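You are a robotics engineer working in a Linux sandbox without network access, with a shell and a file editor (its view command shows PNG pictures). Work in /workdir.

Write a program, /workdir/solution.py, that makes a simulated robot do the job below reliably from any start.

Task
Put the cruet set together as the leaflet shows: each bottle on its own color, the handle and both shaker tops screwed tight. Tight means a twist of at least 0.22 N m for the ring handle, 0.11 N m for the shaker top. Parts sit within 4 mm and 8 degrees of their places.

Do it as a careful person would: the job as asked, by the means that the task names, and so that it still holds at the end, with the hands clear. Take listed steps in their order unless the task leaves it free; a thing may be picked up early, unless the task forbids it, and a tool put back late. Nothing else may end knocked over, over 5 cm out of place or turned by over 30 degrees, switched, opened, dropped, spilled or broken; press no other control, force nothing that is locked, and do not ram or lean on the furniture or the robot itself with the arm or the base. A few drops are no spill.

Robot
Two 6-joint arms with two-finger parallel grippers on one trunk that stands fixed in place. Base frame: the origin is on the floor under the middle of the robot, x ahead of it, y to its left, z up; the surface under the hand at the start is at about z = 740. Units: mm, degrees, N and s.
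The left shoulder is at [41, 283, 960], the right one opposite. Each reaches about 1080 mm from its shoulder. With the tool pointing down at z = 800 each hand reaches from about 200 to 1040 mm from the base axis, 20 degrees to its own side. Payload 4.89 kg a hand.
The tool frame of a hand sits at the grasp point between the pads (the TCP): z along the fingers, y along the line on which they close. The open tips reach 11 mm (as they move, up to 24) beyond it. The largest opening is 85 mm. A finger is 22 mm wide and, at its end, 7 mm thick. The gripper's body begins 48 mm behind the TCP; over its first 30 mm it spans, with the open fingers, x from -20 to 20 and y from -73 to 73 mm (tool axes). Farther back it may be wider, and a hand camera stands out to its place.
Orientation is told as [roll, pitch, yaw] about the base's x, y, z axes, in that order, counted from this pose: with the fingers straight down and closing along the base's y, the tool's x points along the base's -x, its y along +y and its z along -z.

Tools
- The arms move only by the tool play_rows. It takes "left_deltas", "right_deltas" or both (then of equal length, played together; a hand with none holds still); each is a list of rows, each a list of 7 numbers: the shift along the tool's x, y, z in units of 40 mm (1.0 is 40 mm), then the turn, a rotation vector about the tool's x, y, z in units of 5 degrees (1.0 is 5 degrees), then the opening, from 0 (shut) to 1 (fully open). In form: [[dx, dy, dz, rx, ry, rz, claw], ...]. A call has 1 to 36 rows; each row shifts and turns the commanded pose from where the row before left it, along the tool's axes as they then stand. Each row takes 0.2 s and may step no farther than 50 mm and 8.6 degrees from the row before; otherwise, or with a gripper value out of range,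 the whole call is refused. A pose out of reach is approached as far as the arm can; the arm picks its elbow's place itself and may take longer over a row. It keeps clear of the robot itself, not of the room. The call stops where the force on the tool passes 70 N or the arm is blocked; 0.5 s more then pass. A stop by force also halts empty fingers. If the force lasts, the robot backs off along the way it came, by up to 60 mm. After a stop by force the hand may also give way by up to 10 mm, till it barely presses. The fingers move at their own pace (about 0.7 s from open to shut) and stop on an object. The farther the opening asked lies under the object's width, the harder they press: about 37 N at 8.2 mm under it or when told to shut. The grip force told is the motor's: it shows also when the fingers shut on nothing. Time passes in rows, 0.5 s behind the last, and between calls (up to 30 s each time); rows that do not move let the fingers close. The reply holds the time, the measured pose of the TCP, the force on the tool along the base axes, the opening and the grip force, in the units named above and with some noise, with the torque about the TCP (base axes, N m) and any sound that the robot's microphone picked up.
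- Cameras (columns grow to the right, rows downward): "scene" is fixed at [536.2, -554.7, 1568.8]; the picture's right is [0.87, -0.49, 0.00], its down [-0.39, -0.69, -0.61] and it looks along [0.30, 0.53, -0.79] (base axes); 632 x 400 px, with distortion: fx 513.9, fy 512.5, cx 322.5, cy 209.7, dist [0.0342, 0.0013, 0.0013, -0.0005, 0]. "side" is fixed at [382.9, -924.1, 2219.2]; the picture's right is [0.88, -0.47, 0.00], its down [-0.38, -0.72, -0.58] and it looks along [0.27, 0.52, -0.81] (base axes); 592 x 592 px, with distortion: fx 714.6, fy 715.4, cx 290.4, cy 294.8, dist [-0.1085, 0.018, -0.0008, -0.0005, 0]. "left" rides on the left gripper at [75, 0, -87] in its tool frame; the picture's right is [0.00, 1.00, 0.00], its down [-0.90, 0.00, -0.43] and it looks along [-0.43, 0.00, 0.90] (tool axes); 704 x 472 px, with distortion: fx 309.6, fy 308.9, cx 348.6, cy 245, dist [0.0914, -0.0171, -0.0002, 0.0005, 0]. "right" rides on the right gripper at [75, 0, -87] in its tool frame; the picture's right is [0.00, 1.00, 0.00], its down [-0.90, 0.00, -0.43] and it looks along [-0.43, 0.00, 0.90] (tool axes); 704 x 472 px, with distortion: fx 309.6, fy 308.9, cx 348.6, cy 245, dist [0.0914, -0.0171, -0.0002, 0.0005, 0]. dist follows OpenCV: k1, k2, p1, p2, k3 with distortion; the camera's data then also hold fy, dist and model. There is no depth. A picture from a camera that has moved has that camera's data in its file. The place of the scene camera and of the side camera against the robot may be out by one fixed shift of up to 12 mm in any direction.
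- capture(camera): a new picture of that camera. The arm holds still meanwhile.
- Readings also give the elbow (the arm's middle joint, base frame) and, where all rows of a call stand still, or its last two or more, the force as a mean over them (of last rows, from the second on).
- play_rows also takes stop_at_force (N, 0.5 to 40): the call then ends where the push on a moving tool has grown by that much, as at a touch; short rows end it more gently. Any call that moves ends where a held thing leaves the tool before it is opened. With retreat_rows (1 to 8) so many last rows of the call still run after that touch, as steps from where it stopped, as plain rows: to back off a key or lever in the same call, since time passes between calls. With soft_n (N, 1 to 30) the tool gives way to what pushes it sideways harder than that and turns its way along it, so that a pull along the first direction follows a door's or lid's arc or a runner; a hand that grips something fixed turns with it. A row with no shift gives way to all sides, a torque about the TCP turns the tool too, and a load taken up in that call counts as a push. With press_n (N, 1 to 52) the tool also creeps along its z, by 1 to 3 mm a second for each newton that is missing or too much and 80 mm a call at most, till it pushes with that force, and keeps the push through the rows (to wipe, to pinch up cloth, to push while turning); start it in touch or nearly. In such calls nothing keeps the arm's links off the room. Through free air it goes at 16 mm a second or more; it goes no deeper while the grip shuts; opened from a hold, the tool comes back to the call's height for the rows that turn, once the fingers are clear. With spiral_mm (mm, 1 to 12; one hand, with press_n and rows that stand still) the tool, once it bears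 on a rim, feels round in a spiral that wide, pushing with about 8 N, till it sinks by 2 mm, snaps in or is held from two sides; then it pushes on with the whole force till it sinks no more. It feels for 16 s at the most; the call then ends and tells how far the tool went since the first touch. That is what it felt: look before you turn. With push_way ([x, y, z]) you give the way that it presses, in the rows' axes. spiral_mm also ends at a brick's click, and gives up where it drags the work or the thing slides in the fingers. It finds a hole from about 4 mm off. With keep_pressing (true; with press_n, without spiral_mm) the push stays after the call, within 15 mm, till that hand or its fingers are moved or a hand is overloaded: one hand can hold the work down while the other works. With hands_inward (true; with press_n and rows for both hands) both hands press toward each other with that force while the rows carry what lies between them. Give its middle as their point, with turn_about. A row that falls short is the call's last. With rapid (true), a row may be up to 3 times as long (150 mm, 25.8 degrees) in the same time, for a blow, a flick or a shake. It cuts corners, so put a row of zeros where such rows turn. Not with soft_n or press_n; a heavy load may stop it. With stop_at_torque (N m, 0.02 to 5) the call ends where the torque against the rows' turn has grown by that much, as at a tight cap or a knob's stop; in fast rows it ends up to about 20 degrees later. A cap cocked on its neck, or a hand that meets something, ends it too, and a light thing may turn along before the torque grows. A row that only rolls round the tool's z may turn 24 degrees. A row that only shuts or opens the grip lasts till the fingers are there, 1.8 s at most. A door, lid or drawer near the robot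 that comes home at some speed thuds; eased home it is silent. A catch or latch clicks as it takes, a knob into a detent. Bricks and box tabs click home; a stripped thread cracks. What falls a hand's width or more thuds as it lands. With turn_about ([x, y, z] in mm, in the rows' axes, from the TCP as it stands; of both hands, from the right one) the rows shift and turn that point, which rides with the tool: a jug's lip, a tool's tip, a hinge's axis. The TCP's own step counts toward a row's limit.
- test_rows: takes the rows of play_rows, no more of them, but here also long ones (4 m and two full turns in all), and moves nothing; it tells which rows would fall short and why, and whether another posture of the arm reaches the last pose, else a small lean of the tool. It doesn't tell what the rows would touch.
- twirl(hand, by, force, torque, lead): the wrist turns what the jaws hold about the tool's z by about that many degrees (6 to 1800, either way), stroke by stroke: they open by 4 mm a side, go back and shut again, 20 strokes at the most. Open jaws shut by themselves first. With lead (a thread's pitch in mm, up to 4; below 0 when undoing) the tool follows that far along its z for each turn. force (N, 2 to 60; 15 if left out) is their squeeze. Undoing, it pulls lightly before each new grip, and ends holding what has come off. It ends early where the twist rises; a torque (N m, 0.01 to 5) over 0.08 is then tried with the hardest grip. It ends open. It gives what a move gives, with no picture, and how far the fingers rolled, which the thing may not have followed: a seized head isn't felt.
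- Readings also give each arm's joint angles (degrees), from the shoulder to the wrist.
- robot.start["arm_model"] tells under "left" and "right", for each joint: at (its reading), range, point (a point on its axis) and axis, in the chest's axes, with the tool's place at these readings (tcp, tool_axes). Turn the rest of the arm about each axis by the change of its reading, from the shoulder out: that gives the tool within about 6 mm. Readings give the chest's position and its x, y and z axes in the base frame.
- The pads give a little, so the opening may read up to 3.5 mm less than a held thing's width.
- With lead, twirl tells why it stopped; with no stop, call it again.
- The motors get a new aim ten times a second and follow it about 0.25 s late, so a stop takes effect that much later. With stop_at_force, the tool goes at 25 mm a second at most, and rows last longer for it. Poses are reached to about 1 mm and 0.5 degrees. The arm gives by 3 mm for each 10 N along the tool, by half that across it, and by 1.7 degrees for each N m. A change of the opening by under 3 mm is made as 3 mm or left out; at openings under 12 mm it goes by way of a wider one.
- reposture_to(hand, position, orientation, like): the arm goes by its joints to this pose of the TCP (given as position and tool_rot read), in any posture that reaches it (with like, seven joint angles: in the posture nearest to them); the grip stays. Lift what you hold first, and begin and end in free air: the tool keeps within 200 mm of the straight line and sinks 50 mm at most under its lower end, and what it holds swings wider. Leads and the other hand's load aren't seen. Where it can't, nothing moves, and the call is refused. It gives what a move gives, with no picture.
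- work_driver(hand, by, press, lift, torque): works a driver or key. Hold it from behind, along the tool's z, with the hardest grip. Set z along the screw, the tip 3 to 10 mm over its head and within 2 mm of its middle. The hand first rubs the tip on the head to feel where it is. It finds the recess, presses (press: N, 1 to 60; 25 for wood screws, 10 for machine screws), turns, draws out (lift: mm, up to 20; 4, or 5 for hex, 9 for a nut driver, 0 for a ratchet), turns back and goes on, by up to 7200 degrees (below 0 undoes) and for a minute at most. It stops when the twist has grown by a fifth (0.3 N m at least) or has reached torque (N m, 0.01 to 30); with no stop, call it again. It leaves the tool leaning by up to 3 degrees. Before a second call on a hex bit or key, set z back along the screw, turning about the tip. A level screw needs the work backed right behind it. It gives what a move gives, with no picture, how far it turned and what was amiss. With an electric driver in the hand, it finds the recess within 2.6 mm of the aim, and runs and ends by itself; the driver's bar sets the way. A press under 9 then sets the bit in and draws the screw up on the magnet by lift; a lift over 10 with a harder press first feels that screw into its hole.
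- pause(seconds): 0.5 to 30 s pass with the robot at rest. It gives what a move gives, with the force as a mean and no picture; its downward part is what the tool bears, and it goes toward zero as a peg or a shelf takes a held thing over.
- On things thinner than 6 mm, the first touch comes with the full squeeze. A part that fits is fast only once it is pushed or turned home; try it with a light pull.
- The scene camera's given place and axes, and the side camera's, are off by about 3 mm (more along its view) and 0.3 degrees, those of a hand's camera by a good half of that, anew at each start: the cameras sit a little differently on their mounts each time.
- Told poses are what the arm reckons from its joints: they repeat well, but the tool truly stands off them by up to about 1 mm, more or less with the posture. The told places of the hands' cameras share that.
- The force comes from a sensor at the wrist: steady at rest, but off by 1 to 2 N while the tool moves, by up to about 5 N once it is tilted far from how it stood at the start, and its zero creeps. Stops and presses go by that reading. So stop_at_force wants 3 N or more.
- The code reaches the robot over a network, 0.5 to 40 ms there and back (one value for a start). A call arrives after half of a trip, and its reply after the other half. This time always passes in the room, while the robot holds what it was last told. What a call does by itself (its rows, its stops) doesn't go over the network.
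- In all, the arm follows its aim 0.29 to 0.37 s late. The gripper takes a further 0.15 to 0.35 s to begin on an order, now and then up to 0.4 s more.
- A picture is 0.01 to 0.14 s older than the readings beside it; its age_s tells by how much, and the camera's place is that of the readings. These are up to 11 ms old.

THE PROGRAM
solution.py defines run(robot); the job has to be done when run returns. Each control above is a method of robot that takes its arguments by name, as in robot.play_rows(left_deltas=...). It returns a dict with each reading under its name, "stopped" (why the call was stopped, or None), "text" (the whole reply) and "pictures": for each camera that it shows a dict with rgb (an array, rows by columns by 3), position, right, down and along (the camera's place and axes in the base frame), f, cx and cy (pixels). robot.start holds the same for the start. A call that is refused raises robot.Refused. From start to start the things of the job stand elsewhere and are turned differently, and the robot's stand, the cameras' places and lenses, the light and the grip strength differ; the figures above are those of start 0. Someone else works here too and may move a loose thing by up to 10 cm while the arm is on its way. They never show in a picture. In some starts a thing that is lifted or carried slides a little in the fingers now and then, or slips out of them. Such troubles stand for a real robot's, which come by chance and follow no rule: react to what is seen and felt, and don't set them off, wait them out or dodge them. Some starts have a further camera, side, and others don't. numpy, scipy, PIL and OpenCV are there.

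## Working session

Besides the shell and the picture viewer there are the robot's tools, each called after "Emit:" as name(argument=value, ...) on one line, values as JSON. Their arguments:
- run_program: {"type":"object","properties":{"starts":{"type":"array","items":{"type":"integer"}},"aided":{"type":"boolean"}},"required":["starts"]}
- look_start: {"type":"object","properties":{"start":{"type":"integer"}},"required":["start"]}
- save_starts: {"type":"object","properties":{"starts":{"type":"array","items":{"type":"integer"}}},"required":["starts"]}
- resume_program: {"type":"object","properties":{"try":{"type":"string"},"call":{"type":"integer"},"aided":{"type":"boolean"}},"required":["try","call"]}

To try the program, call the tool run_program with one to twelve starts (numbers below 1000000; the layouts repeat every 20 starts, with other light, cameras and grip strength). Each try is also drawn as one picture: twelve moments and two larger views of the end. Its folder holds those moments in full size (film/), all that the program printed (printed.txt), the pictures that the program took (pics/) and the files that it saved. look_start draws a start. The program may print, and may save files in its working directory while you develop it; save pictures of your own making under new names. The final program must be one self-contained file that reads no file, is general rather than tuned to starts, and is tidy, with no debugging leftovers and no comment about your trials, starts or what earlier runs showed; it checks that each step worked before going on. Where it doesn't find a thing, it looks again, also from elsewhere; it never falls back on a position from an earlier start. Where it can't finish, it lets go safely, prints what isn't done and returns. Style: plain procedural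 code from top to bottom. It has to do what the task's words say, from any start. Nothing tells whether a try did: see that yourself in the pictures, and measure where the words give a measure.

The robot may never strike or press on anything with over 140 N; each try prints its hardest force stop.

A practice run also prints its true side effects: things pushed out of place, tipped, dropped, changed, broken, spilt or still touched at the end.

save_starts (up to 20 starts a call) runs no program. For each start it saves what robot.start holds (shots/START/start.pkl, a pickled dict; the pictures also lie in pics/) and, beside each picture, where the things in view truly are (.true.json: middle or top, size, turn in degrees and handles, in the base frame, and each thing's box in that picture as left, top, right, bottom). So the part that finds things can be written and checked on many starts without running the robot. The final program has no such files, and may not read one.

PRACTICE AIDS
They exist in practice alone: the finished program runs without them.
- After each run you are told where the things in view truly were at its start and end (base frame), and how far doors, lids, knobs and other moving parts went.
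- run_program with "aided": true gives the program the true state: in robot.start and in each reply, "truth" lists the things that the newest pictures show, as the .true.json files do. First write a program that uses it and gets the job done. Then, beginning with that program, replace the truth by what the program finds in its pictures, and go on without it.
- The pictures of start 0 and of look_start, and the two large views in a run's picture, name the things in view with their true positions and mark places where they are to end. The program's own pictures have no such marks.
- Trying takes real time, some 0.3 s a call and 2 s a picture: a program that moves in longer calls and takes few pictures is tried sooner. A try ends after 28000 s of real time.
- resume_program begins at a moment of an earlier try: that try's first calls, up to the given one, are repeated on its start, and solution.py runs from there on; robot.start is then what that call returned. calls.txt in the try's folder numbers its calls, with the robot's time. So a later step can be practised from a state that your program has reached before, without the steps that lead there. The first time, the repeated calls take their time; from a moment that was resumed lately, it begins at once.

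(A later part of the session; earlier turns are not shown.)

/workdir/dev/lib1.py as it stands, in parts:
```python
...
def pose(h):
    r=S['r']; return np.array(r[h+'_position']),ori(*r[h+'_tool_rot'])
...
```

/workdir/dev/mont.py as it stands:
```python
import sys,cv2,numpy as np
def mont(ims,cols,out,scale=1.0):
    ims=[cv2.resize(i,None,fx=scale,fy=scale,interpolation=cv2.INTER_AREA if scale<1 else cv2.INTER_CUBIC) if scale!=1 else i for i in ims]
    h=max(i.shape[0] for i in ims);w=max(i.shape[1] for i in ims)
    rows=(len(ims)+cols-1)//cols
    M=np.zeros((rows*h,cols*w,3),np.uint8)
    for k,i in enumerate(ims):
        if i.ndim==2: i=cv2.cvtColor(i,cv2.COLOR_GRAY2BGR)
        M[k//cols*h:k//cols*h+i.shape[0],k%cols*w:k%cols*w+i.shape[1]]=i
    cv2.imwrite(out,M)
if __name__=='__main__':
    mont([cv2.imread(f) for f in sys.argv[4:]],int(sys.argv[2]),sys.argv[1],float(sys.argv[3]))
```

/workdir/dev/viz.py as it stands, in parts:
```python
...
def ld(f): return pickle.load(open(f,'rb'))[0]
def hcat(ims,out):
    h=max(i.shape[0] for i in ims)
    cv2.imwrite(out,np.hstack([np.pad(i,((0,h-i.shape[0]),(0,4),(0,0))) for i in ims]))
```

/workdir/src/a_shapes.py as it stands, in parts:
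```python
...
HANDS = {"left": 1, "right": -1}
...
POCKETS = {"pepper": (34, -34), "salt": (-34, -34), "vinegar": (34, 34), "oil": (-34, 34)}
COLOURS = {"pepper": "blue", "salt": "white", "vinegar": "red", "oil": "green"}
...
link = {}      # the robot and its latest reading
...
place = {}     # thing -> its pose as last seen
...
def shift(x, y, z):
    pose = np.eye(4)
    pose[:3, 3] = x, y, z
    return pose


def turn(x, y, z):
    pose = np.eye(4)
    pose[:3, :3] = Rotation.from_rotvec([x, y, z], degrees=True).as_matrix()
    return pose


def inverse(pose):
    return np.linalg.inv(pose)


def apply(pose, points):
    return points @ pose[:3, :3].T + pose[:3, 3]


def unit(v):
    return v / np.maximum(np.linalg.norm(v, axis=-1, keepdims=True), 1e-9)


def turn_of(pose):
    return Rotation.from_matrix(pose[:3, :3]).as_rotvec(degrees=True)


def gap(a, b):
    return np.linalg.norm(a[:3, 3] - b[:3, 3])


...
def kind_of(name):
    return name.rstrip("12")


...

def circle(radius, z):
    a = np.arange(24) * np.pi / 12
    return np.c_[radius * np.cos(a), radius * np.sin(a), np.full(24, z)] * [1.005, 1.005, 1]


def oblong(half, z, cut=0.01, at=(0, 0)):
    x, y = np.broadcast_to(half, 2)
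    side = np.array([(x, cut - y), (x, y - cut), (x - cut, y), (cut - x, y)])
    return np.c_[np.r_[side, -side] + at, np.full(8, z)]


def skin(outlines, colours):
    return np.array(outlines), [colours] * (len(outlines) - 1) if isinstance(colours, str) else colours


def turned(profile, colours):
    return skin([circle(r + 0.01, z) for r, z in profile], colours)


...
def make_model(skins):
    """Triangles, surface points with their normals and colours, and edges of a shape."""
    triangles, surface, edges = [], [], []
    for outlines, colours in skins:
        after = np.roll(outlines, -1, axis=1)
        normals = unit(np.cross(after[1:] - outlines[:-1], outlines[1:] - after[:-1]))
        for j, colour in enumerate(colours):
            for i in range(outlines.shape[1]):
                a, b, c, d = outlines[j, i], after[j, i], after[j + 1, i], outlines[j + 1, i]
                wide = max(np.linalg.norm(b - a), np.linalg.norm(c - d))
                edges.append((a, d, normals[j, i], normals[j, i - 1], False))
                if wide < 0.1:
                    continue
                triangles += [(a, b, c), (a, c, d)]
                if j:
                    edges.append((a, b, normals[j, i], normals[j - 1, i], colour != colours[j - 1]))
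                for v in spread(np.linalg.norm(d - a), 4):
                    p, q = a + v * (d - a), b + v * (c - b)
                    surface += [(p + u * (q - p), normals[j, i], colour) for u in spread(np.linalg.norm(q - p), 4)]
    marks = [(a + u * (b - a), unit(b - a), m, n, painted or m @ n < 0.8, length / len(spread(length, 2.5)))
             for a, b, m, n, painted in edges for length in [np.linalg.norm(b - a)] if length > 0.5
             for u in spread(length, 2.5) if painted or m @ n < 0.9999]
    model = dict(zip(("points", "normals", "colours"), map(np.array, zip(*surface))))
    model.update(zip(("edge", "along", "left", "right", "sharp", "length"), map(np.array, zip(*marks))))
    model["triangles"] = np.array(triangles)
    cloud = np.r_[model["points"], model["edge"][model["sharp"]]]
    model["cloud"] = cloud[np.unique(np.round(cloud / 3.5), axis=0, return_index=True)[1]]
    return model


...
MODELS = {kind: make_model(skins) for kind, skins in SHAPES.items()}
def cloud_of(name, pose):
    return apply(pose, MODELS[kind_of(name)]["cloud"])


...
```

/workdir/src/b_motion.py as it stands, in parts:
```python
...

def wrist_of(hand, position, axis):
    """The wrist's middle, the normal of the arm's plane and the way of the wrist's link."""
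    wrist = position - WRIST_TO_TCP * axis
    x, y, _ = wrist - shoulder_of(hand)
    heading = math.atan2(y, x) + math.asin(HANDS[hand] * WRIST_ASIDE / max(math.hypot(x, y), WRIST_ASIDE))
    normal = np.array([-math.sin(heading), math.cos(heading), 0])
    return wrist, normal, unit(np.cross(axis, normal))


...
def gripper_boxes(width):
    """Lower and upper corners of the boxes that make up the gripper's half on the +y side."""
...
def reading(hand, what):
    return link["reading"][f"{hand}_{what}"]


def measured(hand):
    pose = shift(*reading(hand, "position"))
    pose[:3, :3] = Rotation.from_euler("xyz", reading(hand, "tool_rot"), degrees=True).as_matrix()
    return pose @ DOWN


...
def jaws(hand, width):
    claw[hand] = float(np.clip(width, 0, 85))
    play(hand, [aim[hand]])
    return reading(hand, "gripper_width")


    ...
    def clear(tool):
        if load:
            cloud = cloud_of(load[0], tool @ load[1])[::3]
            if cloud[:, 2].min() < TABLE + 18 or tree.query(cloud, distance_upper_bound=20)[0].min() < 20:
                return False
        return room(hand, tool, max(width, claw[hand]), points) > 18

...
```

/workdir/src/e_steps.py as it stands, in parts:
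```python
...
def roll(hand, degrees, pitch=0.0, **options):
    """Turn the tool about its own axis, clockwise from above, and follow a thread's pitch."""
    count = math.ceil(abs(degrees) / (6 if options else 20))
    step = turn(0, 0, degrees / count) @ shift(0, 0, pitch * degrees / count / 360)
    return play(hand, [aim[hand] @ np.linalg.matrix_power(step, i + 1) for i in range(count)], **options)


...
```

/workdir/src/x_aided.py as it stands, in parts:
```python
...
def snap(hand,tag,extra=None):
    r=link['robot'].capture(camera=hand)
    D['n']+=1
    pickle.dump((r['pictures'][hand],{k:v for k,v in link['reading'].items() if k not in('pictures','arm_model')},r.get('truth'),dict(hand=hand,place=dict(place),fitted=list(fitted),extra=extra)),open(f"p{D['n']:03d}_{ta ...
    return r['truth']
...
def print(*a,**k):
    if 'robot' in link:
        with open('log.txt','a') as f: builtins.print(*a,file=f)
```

```bash
cd /workdir/src; cat > c1_fit.py <<'E'

# ---------------------------------------------------------------- fitting shapes to pictures

mount = {hand: np.eye(4) for hand in HANDS}     # correction to the told place of each hand's camera
BOX_FACES = [(0, 1, 3), (0, 3, 2), (4, 6, 7), (4, 7, 5), (0, 4, 5), (0, 5, 1),
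             (2, 3, 7), (2, 7, 6), (0, 2, 6), (0, 6, 4), (1, 5, 7), (1, 7, 3)]


def make_view(hand, picture):
    """A picture freed of distortion, with its camera and the fingers that stand in it."""
    lens = np.array([[picture["f"], 0, picture["cx"]], [0, picture["fy"], picture["cy"]], [0, 0, 1]])
    rgb = np.asarray(picture["rgb"], np.float32)
    maps = cv2.initUndistortRectifyMap(lens, np.array(picture["dist"]), None, lens, rgb.shape[1::-1], cv2.CV_32FC1)
    camera = shift(*picture["position"])
    camera[:3, :3] = Rotation.from_matrix(np.c_[picture["right"], picture["down"], picture["along"]]).as_matrix()
    tool, boxes = measured(hand), gripper_boxes(reading(hand, "gripper_width"))[:5] + [[-1, 0, -1], [1, 1, 1]]
    corners = [np.array([(x, side * y, z) for x in box[:, 0] for y in box[:, 1] for z in np.maximum(box[:, 2], -62)])
               for box in boxes for side in (1, -1)]
    return {"hand": hand, "rgb": cv2.remap(rgb, *maps, cv2.INTER_CUBIC), "lens": lens, "told": camera, "tool": tool,
            "inside": cv2.erode(cv2.remap(np.ones(rgb.shape[:2], np.uint8), *maps, cv2.INTER_NEAREST),
                                np.ones((5, 5), np.uint8), borderValue=0),
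            "fingers": apply(tool, np.vstack([box[np.array(BOX_FACES)] for box in corners]))}


def snap(hand):
    return make_view(hand, link["robot"].capture(camera=hand)["pictures"][hand])


def camera_of(view):
    return view["told"] @ mount[view["hand"]]


def project(view, camera, points):
    rays = apply(inverse(camera), points) @ view["lens"].T
    return rays[..., :2] / np.maximum(rays[..., 2:], 5)


def sample(image, pixels):
    flat = np.clip(pixels, -50, 2000).astype(np.float32).reshape(len(pixels), -1, 2)
    values = cv2.remap(image, flat, None, cv2.INTER_LINEAR)
    return values.reshape(pixels.shape[:-1] + image.shape[2:])


def in_sight(view, name, pose, points):
    """Which of these points of a part are neither hidden by anything nor out of the picture."""
    camera = camera_of(view)
    eye, rays = camera[:3, 3], unit(points - camera[:3, 3])
    solids = [view["fingers"]]
    for other, at in {**place, name: pose}.items():
        middle = at[:3, 3] - eye
        if np.linalg.norm(np.cross(rays[::8], middle), axis=1).min() < 110:
            solids.append(apply(at, MODELS[kind_of(other)]["triangles"]))
    corners = np.vstack(solids) - eye
    a, b, c = corners.transpose(1, 0, 2)
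    size = np.einsum("ij,ij->i", a, np.cross(b, c))
    duals = (np.array([np.cross(b, c), np.cross(c, a), np.cross(a, b)]) / (size[:, None] + 1e-9))[:, abs(size) > 1]
    shares = duals.astype(np.float32) @ (points - eye - 1.5 * rays).T.astype(np.float32)
    hidden = ((shares.min(axis=0) > 0) & (shares.sum(axis=0) > 1)).any(axis=0)
    return ~hidden & (sample(view["inside"], project(view, camera, points)) > 0)


def outline_of(view, name, pose):
    """The edge points of a part that this view should show, with their normals in the picture and weights."""
    model, camera = MODELS[kind_of(name)], camera_of(view)
    toward = unit(apply(inverse(pose), camera[:3, 3]) - model["edge"])
    left, right = ((toward * model[side]).sum(axis=1) for side in ("left", "right"))
    shown = np.flatnonzero((left * right < 0) | (model["sharp"] & (np.maximum(left, right) > 0.05)))
    shown = shown[in_sight(view, name, pose, apply(pose, model["edge"][shown]))]
    points = model["edge"][shown]
    along = (project(view, camera, apply(pose, points + 0.5 * model["along"][shown]))
             - project(view, camera, apply(pose, points - 0.5 * model["along"][shown])))
    weights = np.minimum(np.linalg.norm(along, axis=1) * model["length"][shown] / 4, 1)
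    return points, unit(along) @ np.array([[0, 1], [-1, 0]]), weights


def edge_peaks(view, pixels, normals, steps):
    """Along each normal: how strong an edge lies at each step, and just where."""
    if "slopes" not in view:
        smooth = cv2.GaussianBlur(view["rgb"], (0, 0), 0.6)
        view["slopes"] = [cv2.Scharr(smooth, -1, dx, 1 - dx) / 32 for dx in (1, 0)]
    spots = pixels[:, None] + steps[:, None] * normals[:, None]
    gx, gy = (sample(slope, spots) for slope in view["slopes"])
    nx, ny = normals[:, 0, None, None], normals[:, 1, None, None]
    across, aslant = np.linalg.norm(gx * nx + gy * ny, axis=2), np.linalg.norm(gx * ny - gy * nx, axis=2)
    before, after = np.roll(across, 1, axis=1), np.roll(across, -1, axis=1)
    peak = (across > before) & (across >= after)
    peak[:, [0, -1]] = False
    strength = peak * across ** 2 / (across ** 2 + 4 * aslant ** 2 + 9 ** 2)
    return strength, steps + 0.5 * (before - after) / np.minimum(before + after - 2 * across, -1e-6)


def fit_edges(views, name, poses_at, spreads, widths=(2.0, 1.0, 0.7)):
    """Find the numbers (of these spreads round zero) for which poses_at(numbers, view), the poses of
    part and camera, lays the part's edges on those in the pictures. Returns them and the share that match."""
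    spreads = np.array(spreads, float)
    numbers = np.zeros(len(spreads))
    for round_, width in enumerate(widths):
        slopes, weights, strengths, offsets = [], [], [], []
        steps = np.arange(-24, 25.0) if round_ == 0 else np.arange(-6, 7.0)
        for view in views:
            points, normals, weight = outline_of(view, name, poses_at(numbers, view)[0])
            if len(points):
                pixels = [project(view, camera, apply(pose, points)) for pose, camera in
                          (poses_at(numbers + 0.01 * d, view) for d in np.r_[[0 * spreads], np.diag(spreads)])]
                slopes.append((100 * (np.array(pixels[1:]) - pixels[0]) * normals).sum(axis=2).T)
                strength, offset = edge_peaks(view, pixels[0], normals, steps)
                weights.append(weight), strengths.append(strength), offsets.append(offset)
        if sum(map(len, weights)) < 8:
            return numbers, 0.0
        slope, weight, strength, offset = map(np.concatenate, (slopes, weights, strengths, offsets))
        starts = np.zeros((1, len(spreads)))
        if round_ == 0:
            table = np.max([np.roll(strength, k, axis=1) * math.exp(-0.5 * (k / width) ** 2)
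                            for k in range(-4, 5)], axis=0) * weight[:, None]
            tries = np.r_[starts, np.random.default_rng(0).normal(size=(3000, len(spreads)))]
            cells = np.clip(np.rint(tries @ slope.T) + 24, 0, 48).astype(int)
            starts = tries[np.argsort(-table[np.arange(len(table)), cells].sum(axis=1))[:8]]
        results = []
        for change in starts:
            for blur in (width, width, 0.8 * width, 0.7 * width, 0.7 * width):
                miss = offset - (slope @ change)[:, None]
                match = strength * np.exp(-0.5 * (miss / blur) ** 2)
                best = np.arange(len(match)), match.argmax(axis=1)
                trust = weight * match[best]
                whole = numbers / spreads + change
                change = change + np.linalg.solve(slope.T @ (slope * trust[:, None]) + 2 * np.eye(len(spreads)),
                                                  slope.T @ (trust * miss[best]) - 2 * whole)
            results.append((trust.sum() - 0.5 * whole @ whole, trust.sum() / weight.sum(), change))
        _, share, change = max(results, key=lambda result: result[0])
        numbers = numbers + change * spreads
    return numbers, share


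def refine(views, name, pose, spreads, axes=None):
    """Fit a part's pose. spreads: how unsure it is in shift and turn, along and about these axes."""
    axes = shift(*apply(pose, MODELS[kind_of(name)]["cloud"].mean(axis=0))) if axes is None else axes
    free = np.flatnonzero(spreads)

    def moved(numbers):
        change = np.zeros(6)
        change[free] = numbers
        return axes @ shift(*change[:3]) @ turn(*change[3:]) @ inverse(axes) @ pose

    numbers, share = fit_edges(views, name, lambda numbers, view: (moved(numbers), camera_of(view)),
                               np.array(spreads)[free])
    return moved(numbers), share

E
cat > /workdir/dev/vt.py <<'E'
import sys,glob,pickle,time,os,re
src=''.join(open('/workdir/src/'+f).read() for f in os.environ.get('SRC','a_shapes.py b_motion.py c1_fit.py').split())
exec(compile(src,'src','exec'))
from mont import mont
np.set_printoptions(suppress=True,precision=2,linewidth=200)
NAMES={'cruet stand base':'base','bottle frame':'frame','oil cruet':'oil','vinegar cruet':'vinegar','salt shaker':'salt','pepper shaker':'pepper','ring handle':'handle','shaker top':'top','cruet stopper':'stopper','stopper holder':'holder'}
def tpose(t):
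    T=shift(*t['centre'])@turn(0,0,t['yaw'])@turn(t['tilt'],0,0)@shift(0,0,-t['size'][2]/2)
    if t['tilt']==0 and abs(T[2,3]-740)<1: T[2,3]=740
    return T
def load(f):
    pic,rd,tr,ex=pickle.load(open(f,'rb')); link['reading']=rd
    v=make_view(ex['hand'],pic); v['truth']=tr; v['ex']=ex; v['file']=f
    return v
def settruth(v):
    place.clear()
    for t in v['truth']:
        k=NAMES.get(t['name'])
        if k:
            if k in('top','stopper'): k+='2' if k+'1' in place else '1'
            place[k]=tpose(t)
def files(run,pat): return sorted(glob.glob(f'/workdir/runs/{run}/p*{pat}*.pkl'))
def draw(v,items,sc=5,pad=12,size=None,raw=False):
    cam=camera_of(v); P=np.vstack([project(v,cam,cloud_of(n,T)) for n,T in items])
    lo=np.maximum(P.min(0)-pad,0).astype(int); hi=np.minimum(P.max(0)+pad,[703,471]).astype(int)
    if size: sc=size/max(hi-lo)
    im=np.clip(v['rgb'][lo[1]:hi[1],lo[0]:hi[0],::-1],0,255).astype(np.uint8)
    im=cv2.resize(im,None,fx=sc,fy=sc,interpolation=cv2.INTER_CUBIC)
    if not raw:
      for n,T in items:
        pts,nr,w=outline_of(v,n,T)
        for q in (project(v,cam,apply(T,pts))-lo+.5)*sc-.5: cv2.circle(im,(int(round(q[0]*8)),int(round(q[1]*8))),10,(255,0,255),-1,cv2.LINE_AA,3)
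    return im
def calib(run,hand):
    vs=[v for v in map(load,files(run,'calib')) if v['hand']==hand]
    settruth(vs[-1]); B=place['base']
    mount[hand]=np.eye(4)
    def at(x,v): return B@shift(x[0],x[1],0)@turn(0,0,x[2]), v['told']@shift(*x[3:6])@turn(*x[6:9])
    x,sh=fit_edges(vs,'base',at,[1,1,1,1.5,1.5,2,.25,.25,.25],(2,1,.7,.7))
    mount[hand]=shift(*x[3:6])@turn(*x[6:9])
    return vs,x,sh,at(x,vs[0])[0]
E
cd /workdir/dev; cat > /tmp/t3.py <<'E'
import sys; sys.path.insert(0,'/workdir/dev')
from vt import *
for s in (1,2,3,5,6,7,8):
    for h in HANDS:
        t=time.time(); vs,x,sh,B=calib(f'015_start{s}',h); print(s,h,x,round(sh,2),round(time.time()-t,1))
mont([draw(v,[('base',B)],size=700) for v in vs],2,'m1.png')
E
python3 /tmp/t3.py
```

```text
1 left [-0.47 -0.13 -0.62 -1.45 -1.79 -0.02  0.2   0.04  0.04] 0.47 0.8
1 right [ 0.33 -0.04 -0.36  0.37 -0.56 -0.34  0.08 -0.1  -0.09] 0.45 0.4
2 left [ 0.01 -0.1   0.2  -0.35  0.28  0.29  0.1  -0.1  -0.02] 0.45 0.4
2 right [ 0.09 -0.49  0.28  0.58  1.35  3.22 -0.    0.04  0.01] 0.44 0.6
3 left [ 0.78 -0.02 -0.    2.16 -2.35  5.11  0.06  0.07 -0.06] 0.45 0.6
3 right [0.17 0.47 0.07 0.41 0.97 0.75 0.19 0.15 0.04] 0.44 0.7
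5 left [ 0.19  0.81 -0.16  1.48 -0.88 -1.73 -0.01  0.   -0.07] 0.47 0.6
5 right [-0.1  -0.38 -0.11  1.28 -0.57 -0.4  -0.18  0.06 -0.04] 0.47 0.9
6 left [ 0.    0.81 -0.3  -0.44 -3.05  1.41  0.13 -0.07 -0.05] 0.46 0.6
6 right [-0.17  0.76 -0.35 -0.26  0.15  3.63  0.1   0.09  0.03] 0.45 0.8
7 left [-0.73  0.77  0.01  0.45 -1.1  -0.24 -0.03 -0.05 -0.05] 0.45 0.8
7 right [-0.1   0.44 -0.19 -1.06  1.13  0.36 -0.12 -0.1  -0.02] 0.46 0.5
8 left [ 0.13  0.69 -0.05  0.7   1.08  2.91  0.44 -0.06 -0.05] 0.43 0.6
8 right [-0.55  0.34  0.2   0.81 -1.06  1.62  0.22 -0.02 -0.03] 0.46 0.6
```

View /workdir/dev/m1.png

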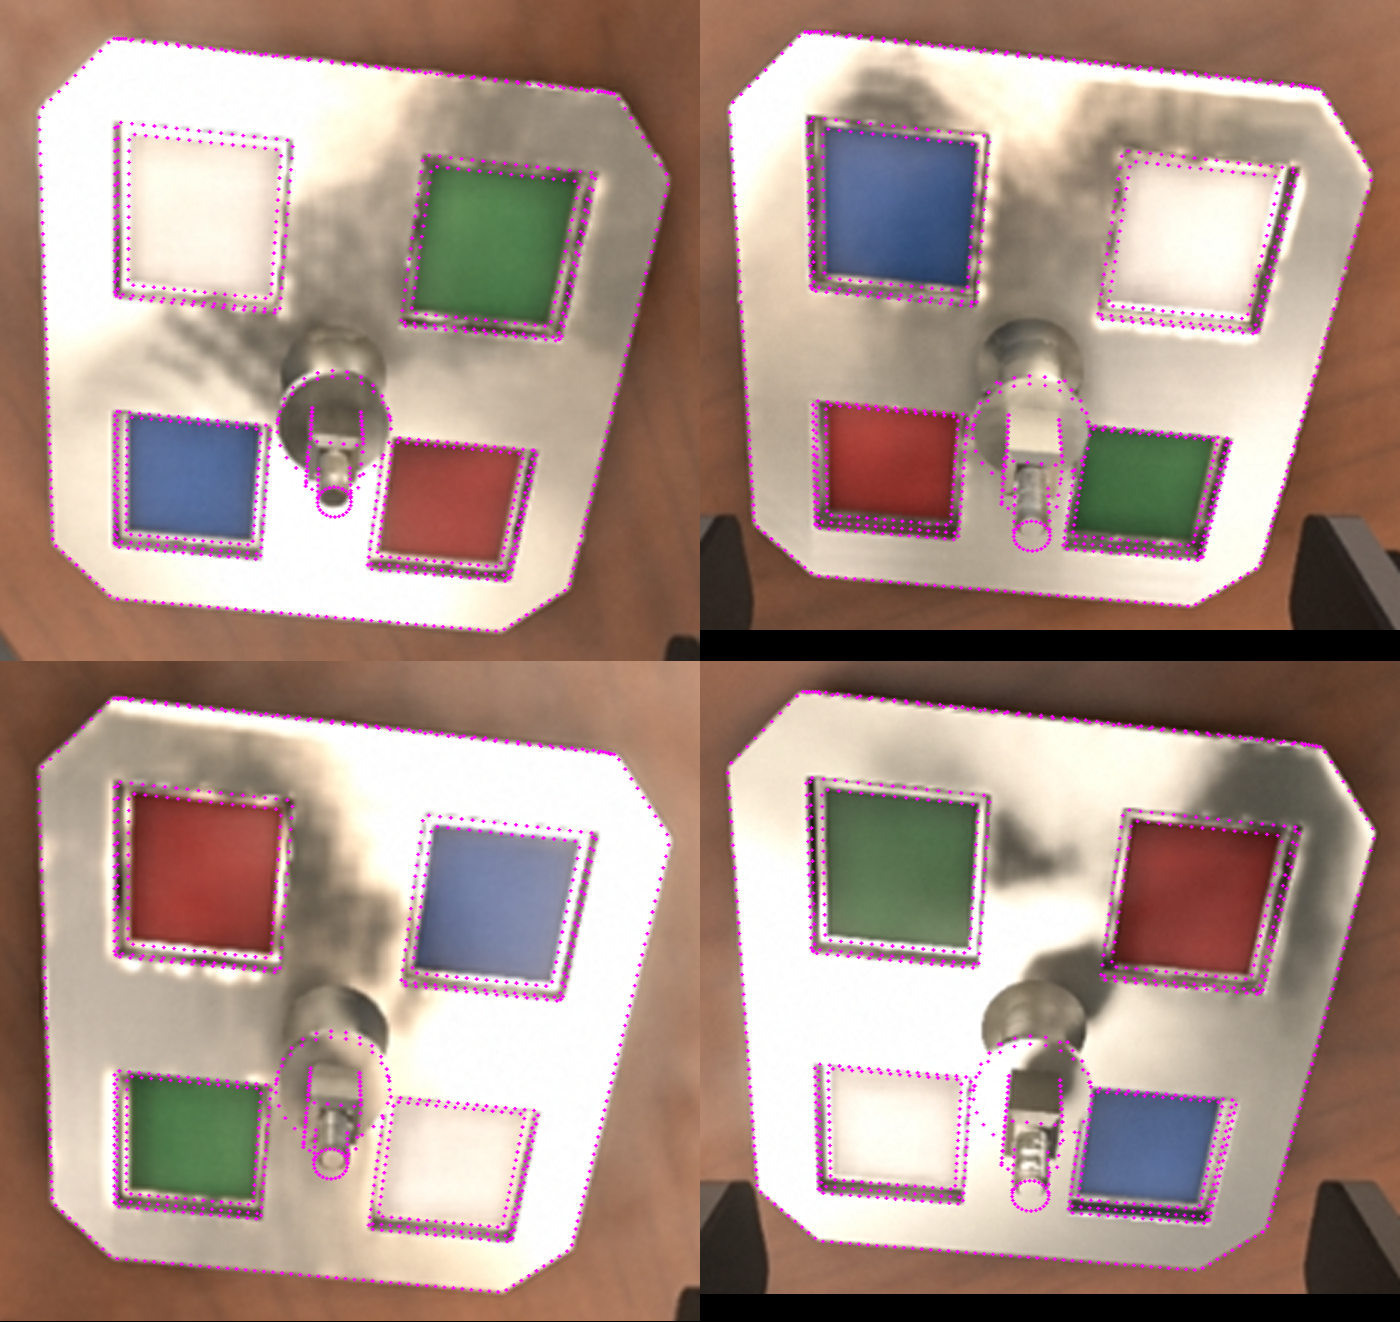

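```bash
cd /workdir/dev; cat >> vt.py <<'E'
def mounts(run):
    f=f'/tmp/mount_{run}.pkl'
    if os.path.exists(f): mount.update(pickle.load(open(f,'rb'))); return
    for h in HANDS: calib(run,h)
    pickle.dump(dict(mount),open(f,'wb'))
def target(v):
    """name in place (after settruth) of the part that this picture is about, and the expected pose"""
    tag=os.path.basename(v['file'])[:-4].split('_'); nm=tag[2]; settruth(v)
    E=v['tool']@inverse(v['ex']['extra']['hold']) if tag[1]=='held' else v['ex']['place'][nm]
    c=[n for n in place if kind_of(n)==kind_of(nm)]
    if not c: return None,None
    n=min(c,key=lambda n:gap(place[n],E))
    return (n,E) if gap(place[n],E)<9 else (None,None)
def fitone(v):
    n,E=target(v)
    if n is None: return None
    tag=os.path.basename(v['file'])[:-4].split('_')[1]; rnd=kind_of(n) in('top','stopper')
    if tag=='held':
        ax=v['tool']@shift(0,0,12)
        T,sh=refine([v],n,E,[1,.5,2.5,.5,2,2 if n=='frame' else 0 if rnd else .5],ax)
    elif tag=='after': E=place[n]; T,sh=refine([v],n,E,[1,1,.5,1,1,0 if rnd else 2])
    else: T,sh=refine([v],n,E,[2,2,0,0,0,0 if rnd else 2])
    return n,E,T,sh
E
cat > /tmp/t3.py <<'E'
import sys; sys.path.insert(0,'/workdir/dev')
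from vt import *
ims=[]
for run,pat,k in [x.split(':') for x in sys.argv[1:]]:
    run='015_start'+run; mounts(run); v=load(files(run,pat)[int(k)]); n,E,T,sh=fitone(v); print(pat,round(sh,2),(T-E)[:3,3],turn_of(T@inverse(E)))
    ims+=[draw(v,[(n,T)],size=350,raw=True),draw(v,[(n,T)],size=350)]
mont(ims,4,'m1.png')
E
python3 /tmp/t3.py 5:held_stopper:0 7:held_stopper:0 5:look_stopper:0 5:held_top:0 5:look_top:0 5:look_handle:0 5:held_handle:0 5:held_handle:1
```

```text
held_stopper 0.31 [ 0.81  0.34 -0.52] [-0.05 -0.46 -0.  ]
held_stopper 0.4 [ 0.47  0.28 -1.48] [ 0.09 -0.26  0.  ]
look_stopper 0.54 [ 0.33 -0.72  0.  ] [ 0.  0. -0.]
held_top 0.5 [ 0.85 -0.1  -2.57] [-1.07  0.29  0.  ]
look_top 0.62 [-1.04  0.42  0.  ] [ 0.  0. -0.]
look_handle 0.23 [-0.86  0.2   0.  ] [-0.   -0.   -1.51]
held_handle 0.24 [-1.33 -2.33 -2.35] [-1.43  0.86  0.01]
held_handle 0.39 [ 0.72  0.34 -2.62] [-0.33 -0.93 -0.15]
```

View /workdir/dev/m1.png

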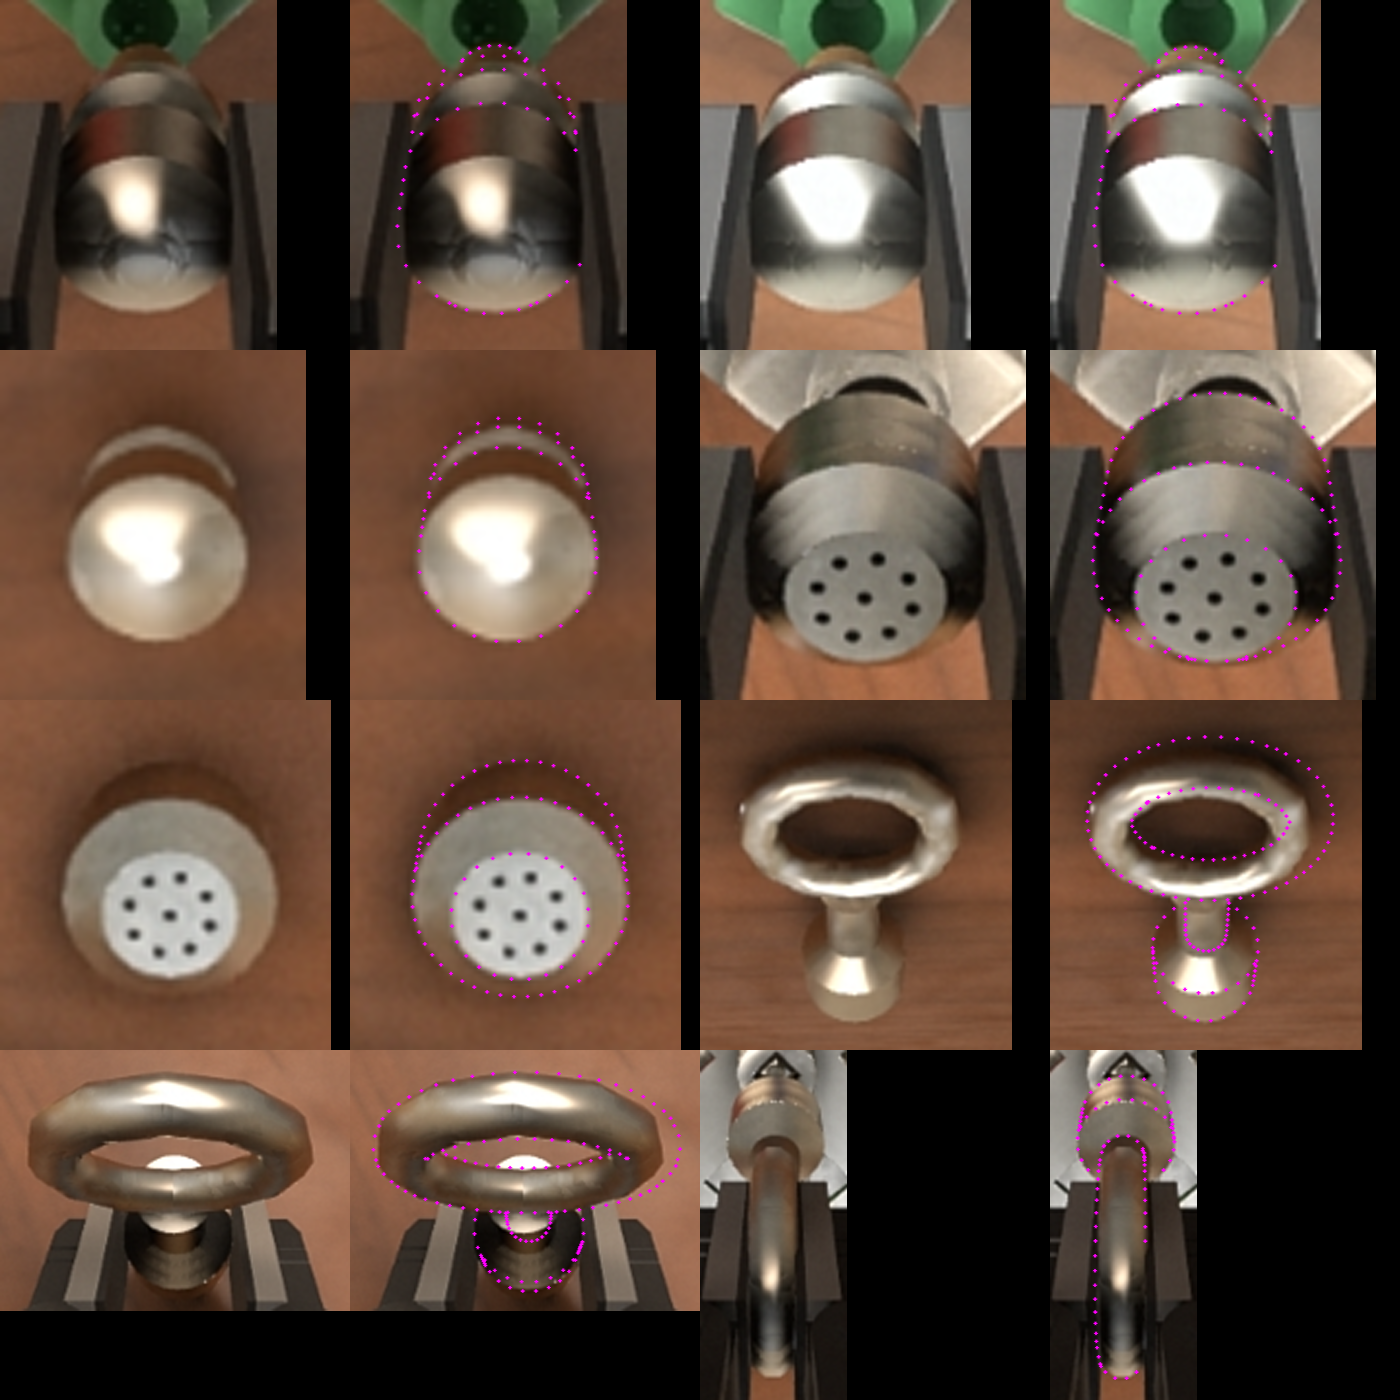

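```bash
cd /workdir/dev; cat > /tmp/t4.py <<'E'
import sys; sys.path.insert(0,'/workdir/dev')
from viz import *
r='../runs/003_start0/'
a=side(ld(r+'stop_side.pkl'),[693,439,740],(-16,16),(-8,50),sc=9,grid=5)
b=side(ld(r+'vin_side.pkl'),[927,-230,740],(-30,30),(55,113),sc=9,grid=5)
c=side(ld(r+'salt_side.pkl'),[689,-225,740],(-30,30),(35,93),sc=9,grid=5)
hcat([a,b,c],'m2.png')
E
python3 /tmp/t4.py; python3 /tmp/t3.py 5:held_oil:0 5:held_salt:0 5:look_pepper:0 5:held_frame:0 5:after_oil:0 5:after_salt:0
```

```text
held_oil 0.33 [ 0.9   0.82 -2.64] [ 0.44 -0.9  -0.09]
held_salt 0.34 [ 1.94  1.22 -2.05] [ 0.83 -1.34 -0.06]
look_pepper 0.29 [-0.9   0.76  0.  ] [0.   0.   0.13]
held_frame 0.51 [ 1.19  0.48 -0.84] [-0.03 -0.4   0.38]
after_oil 0.41 [ 0.14  0.52 -0.15] [ 0.41 -0.64  0.19]
after_salt 0.39 [-0.37  0.44 -0.28] [-0.09 -0.3   0.02]
```

View /workdir/dev/m2.png

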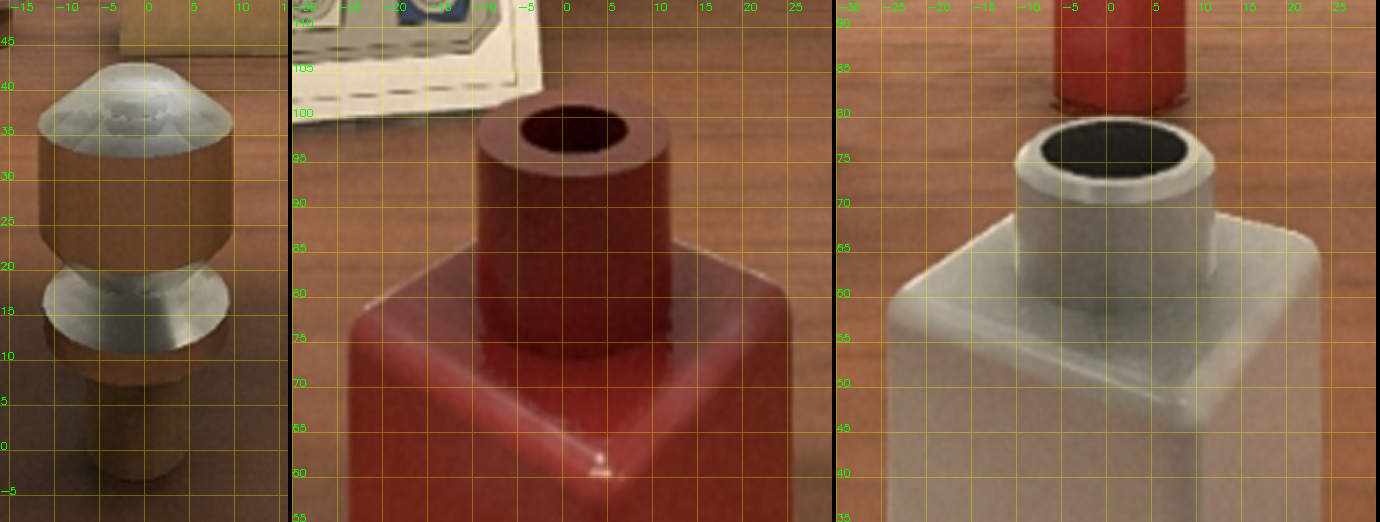

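View /workdir/dev/m1.png

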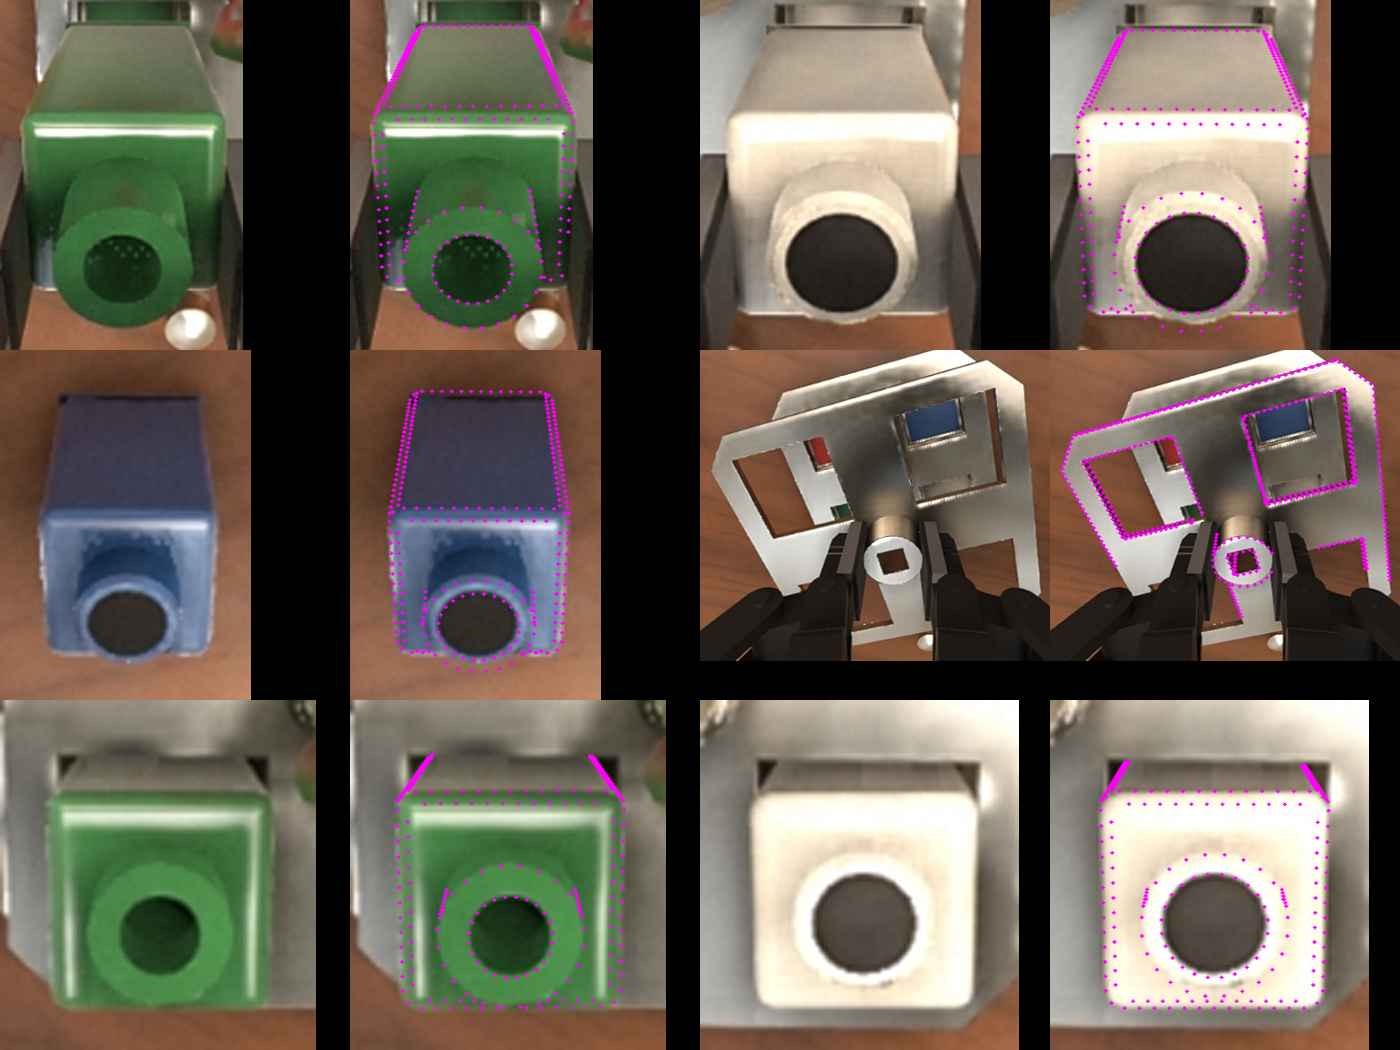

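```bash
cd /workdir/src; python3 - <<'E'
s=open('a_shapes.py').read()
s=s.replace('''def circle(radius, z):
    a = np.arange(24) * np.pi / 12
    return np.c_[radius * np.cos(a), radius * np.sin(a), np.full(24, z)] * [1.005, 1.005, 1]
''','''def circle(radius, z, apart=0.0):
    """A circle, or with its quarters set apart, a square with round corners."""
    a = (np.arange(24) + 0.5) * np.pi / 12
    ways = np.c_[np.cos(a), np.sin(a)]
    return np.c_[1.005 * radius * ways + apart * np.sign(ways), np.full(24, z)]
''')
s=s.replace("m @ n < 0.8,","m @ n < 0.83,")
open('a_shapes.py','w').write(s)
E
cat > /workdir/dev/dims.py <<'E'
import sys; sys.path.insert(0,'/workdir/dev')
from vt import *
def base_s(p):
    skins = [skin([oblong(68, 0, 15), oblong(p['half'], 0, p['cut']), oblong(p['half'], p['top'], p['cut']), oblong(54, p['top'], 1)], "steel"),
             turned([(15,p['top']),(p['fr'], p['top']), (p['cr'], p['cz']), (p['cr'], 44), (p['kr'], 46), (p['kr'], p['kz']), (0, p['kz'])], "steel"),
             skin([oblong(p['post'], 50), oblong(p['post'], p['pz']), oblong(0.1, p['pz'])], "steel"),
             turned([(p['pin'], 69), (p['pin'], p['pinz']), (0, p['pinz'])], "steel")]
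    for name, at in POCKETS.items():
        at=np.sign(at)*p['at']
        skins.append(skin([oblong(34, p['top'], at=at), oblong(p['pk'], p['top'], at=at), oblong(p['pk'], 12, at=at),
                           oblong(p['pad'], p['padz'], at=at), oblong(0.1, p['padz'], at=at)], ["steel"] * 3 + [COLOURS[name]]))
    return skins
def frame_s(p):
    t=p['t']
    skins = [skin([oblong(62, 0, 11), oblong(p['half'], 0, p['cut']), oblong(p['half'], t, p['cut']), oblong(54, t, 1)], "steel"),
             turned([(p['hub'], t), (p['hub'], p['hz']), (8, p['hz'])], "steel"),
             skin([oblong(8, p['hz']), oblong(p['hole'], p['hz']), oblong(p['hole'], 0)], ["steel", "dark"])]
    for at in POCKETS.values():
        x,y=np.sign(at)*p['at']
        skins.append(skin([oblong(28.5, t, at=np.sign(at)*28.5), oblong(p['win'], t, at=(x, y)),
                           oblong(p['win'], 0, at=(x, y)), oblong(21, 0, at=(x, y))], "steel"))
    return skins
def handle_s(p):
    tube = [(p['R'] + p['r'] * math.cos(a), p['r'] * math.sin(a)) for a in np.arange(-6, 8) * np.pi / 6]
    ring = [apply(shift(0, 0, p['rz']) @ turn(90, 0, 0), circle(r, z)) for r, z in tube]
    return [turned([(0, 0), (p['hole'], 0), (p['sr'], 0), (p['sr'], p['sz']), (p['st'], p['cz']), (p['st'], 48)], ["dark"] + ["steel"] * 4), skin(ring, "steel")]
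def body(p,c):
    r=p['rr']; ap=p['half']-r
    return skin([circle(0,0),circle(r,0,ap)]+[circle(r*math.cos(a)+.01,p['sh']-r+r*math.sin(a),ap) for a in np.arange(4)*np.pi/6]+[circle(0,p['sh'])],c)
def shaker_s(p,c='white'): return [body(p,c),turned([(p['n'],p['sh']),(p['n'],p['nz']),(p['n2'],p['top']),(p['m'],p['mz']),(0,p['mz'])],[c,c,c,'dark'])]
def cruet_s(p,c='red'): return [body(p,c),turned([(p['n'],p['sh']),(p['n'],p['top']),(p['m'],p['top']),(0,p['top'])],[c,c,'dark'])]
def top_s(p): return [turned([(0,0),(p['r'],0),(p['r'],p['z1']),(p['r2'],p['z2']),(0,p['z2'])],'steel')]
def stopper_s(p): return [turned([(0,0),(p['c'],0),(p['c'],p['f0']),(p['f'],p['f0']),(p['f'],p['f1']),(5,p['w']),(p['h'],p['h0']),(p['h'],p['h1']),(p['d'],p['dz']),(0,41)],['wood']*2+['steel']*7)]
P={'base':(base_s,['base'],dict(half=70,cut=16,top=16,fr=13,cr=8,cz=24,kr=12,kz=50,post=5.1,pz=69,pin=3,pinz=84,at=34,pk=19.5,pad=17,padz=12.3)),
 'frame':(frame_s,['frame'],dict(t=3,half=64,cut=12,hub=12.4,hz=21,hole=5.5,at=34,win=19.7)),
 'handle':(handle_s,['handle'],dict(R=15.7,r=4,rz=62,hole=3.3,sr=12,sz=16,st=4.7,cz=22)),
 'shaker':(shaker_s,['salt','pepper'],dict(half=18,rr=2.9,sh=64,n=11,nz=76,n2=9.5,top=78,m=8.3,mz=78)),
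 'cruet':(cruet_s,['oil','vinegar'],dict(half=18,rr=2.9,sh=78,n=10.5,top=100,m=6)),
 'top':(top_s,['top'],dict(r=14.5,z1=16,r2=9,z2=22)),
 'stopper':(stopper_s,['stopper'],dict(c=5.5,f0=12,f=10.2,f1=15.5,w=19,h=10.5,h0=24,h1=35,d=4,dz=40))}
import json
if os.path.exists('/workdir/dev/dims.json'):
    for k,v in json.load(open('/workdir/dev/dims.json')).items(): P[k][2].update(v)
for k,(fn,kinds,p) in P.items():
    for kd in kinds: MODELS[kd]=make_model(fn(p))
RUNS=['015_start%d'%s for s in range(1,13)]
def rows(v,n,T,models,spreads,axes,E):
    model,cam=MODELS[kind_of(n)],camera_of(v)
    pts,nr,w=outline_of(v,n,T)
    if len(pts)<8: return None
    idx=cKDTree(model['edge']).query(pts)[1]
    px=project(v,cam,apply(T,pts))
    st,off=edge_peaks(v,px,nr,np.arange(-6,7.)); m=st*np.exp(-.5*(off/SIG)**2); b=np.arange(len(m)),m.argmax(1)
    J=[]
    for d in np.diag(spreads):
        J.append(((project(v,cam,apply(axes@shift(*d[:3]*.01)@turn(*d[3:]*.01)@inverse(axes)@T,pts))-px)*nr).sum(1)*100)
    K=[((project(v,cam,apply(T,mm[idx]))-px)*nr).sum(1)*1e4 for mm in models]
    return np.array(J).T,np.array(K).T,off[b],w*m[b]
def rounds(key,n_it=4):
    global SIG
    fn,kinds,p=P[key]; inst=[]
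    for run in RUNS:
        mounts(run); mt=dict(mount)
        for kd in kinds:
            for tag in ('look_','held_'):
                for f in files(run,tag+kd)[:2 if kd in('top','stopper','handle') else 1]:
                    v=load(f); n,E=target(v)
                    if n is None: continue
                    if tag=='held_':
                        if gap(place[n],E)>1.6 and kd!='handle' or gap(place[n],E)>2.2: continue
                        inst.append([[v],n,E,np.array([.7,.5,.4,.5,1,1.5]),v['tool']@shift(0,0,12),dict(place),mt])
                    else: inst.append([[v],n,E,np.array([1,1,.1,.01,.01,1.5]),shift(*apply(E,MODELS[kd]['cloud'].mean(0))),dict(place),mt])
        if key=='base':
            for h in HANDS:
                vs=[v for v in map(load,files(run,'calib')) if v['hand']==h]; settruth(vs[-1]); E=place['base']
                inst.append([vs,'base',E,np.array([1,1,.1,.01,.01,1]),shift(*E[:3,3]),dict(place),mt])
    keys=list(p)
    for it in range(n_it):
        SIG=1.5 if it<2 else 1.0
        for kd in kinds: MODELS[kd]=make_model(fn(p))
        models=[make_model(fn({**p,k:p[k]+1e-4}))['edge'] for k in keys]
        n0=len(MODELS[kinds[0]]['edge']); models=[m if len(m)==n0 else MODELS[kinds[0]]['edge'] for m in models]
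        A=np.eye(len(keys))*3; g=np.zeros(len(keys)); shs=[]; dz=[]
        for vs,n,E,sp,ax,pl,mt in inst:
            place.clear(); place.update(pl); mount.update(mt)
            T,sh=refine(vs,n,E,sp,ax); shs.append(sh)
            rs=[r for r in (rows(v,n,T,models,sp,ax,E) for v in vs) if r]
            if not rs: continue
            J,K,r,w=map(np.concatenate,zip(*rs))
            D=inverse(ax)@T@inverse(E)@ax; x=np.r_[D[:3,3],turn_of(D)]/sp
            if sp[2]>.2: dz.append(x*sp)
            lam=30
            H=np.linalg.inv(J.T@(J*w[:,None])+lam*np.eye(6)); C=K.T@(J*w[:,None])
            A+=K.T@(K*w[:,None])-C@H@C.T; g+=K.T@(w*r)-C@H@(J.T@(w*r)-lam*x)
        d=np.clip(np.linalg.solve(A,g),-1,1)
        for k,e in zip(keys,d): p[k]=round(p[k]+float(e),3)+.0003
    print(key,len(inst),'share',np.mean(shs).round(3),'held mean',np.mean(dz,0),'sd',np.std(dz,0),'\n  ',{k:round(v,2) for k,v in p.items()},flush=True)
    return p
if __name__=='__main__':
    for key in sys.argv[1:]:
        p=rounds(key); 
        old=json.load(open('/workdir/dev/dims.json')) if os.path.exists('/workdir/dev/dims.json') else {}
        old[key]=p; json.dump(old,open('/workdir/dev/dims.json','w'))
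E
cd /workdir/dev; export OMP_NUM_THREADS=1; rm -f /tmp/mount_*; time python3 dims.py base; rm -f /tmp/mount_*; python3 dims.py base; rm -f /tmp/mount_*; python3 - <<'E'
from dims import *
M=[]
for run in RUNS:
    mounts(run); M+=[np.r_[m[:3,3],turn_of(m)] for m in mount.values()]
print(np.mean(M,0),np.std(M,0))
E
```

```text
base 46 share 0.556 held mean [-0.3   0.26  0.04  0.1  -0.02  0.03] sd [0.64 0.47 0.42 0.23 0.24 0.14] 
   {'half': 69.81, 'cut': 15.77, 'top': 16.54, 'fr': 12.98, 'cr': 7.44, 'cz': 24.82, 'kr': 11.91, 'kz': 48.91, 'post': 5.0, 'pz': 66.31, 'pin': 2.71, 'pinz': 84.12, 'at': 34.01, 'pk': 19.39, 'pad': 16.96, 'padz': 10.75}
base 46 share 0.565 held mean [-0.17  0.25  0.09  0.09 -0.02  0.03] sd [0.61 0.48 0.36 0.23 0.21 0.14] 
   {'half': 69.72, 'cut': 15.75, 'top': 16.8, 'fr': 12.98, 'cr': 7.34, 'cz': 25.41, 'kr': 11.92, 'kz': 48.91, 'post': 5.01, 'pz': 66.21, 'pin': 2.67, 'pinz': 84.0, 'at': 34.0, 'pk': 19.32, 'pad': 16.94, 'padz': 10.95}
[ 0.45 -0.36  0.31 -0.02  0.03 -0.  ] [0.88 1.26 1.94 0.15 0.12 0.09]
real	1m29.681s
user	1m13.131s
sys	0m9.506s
```

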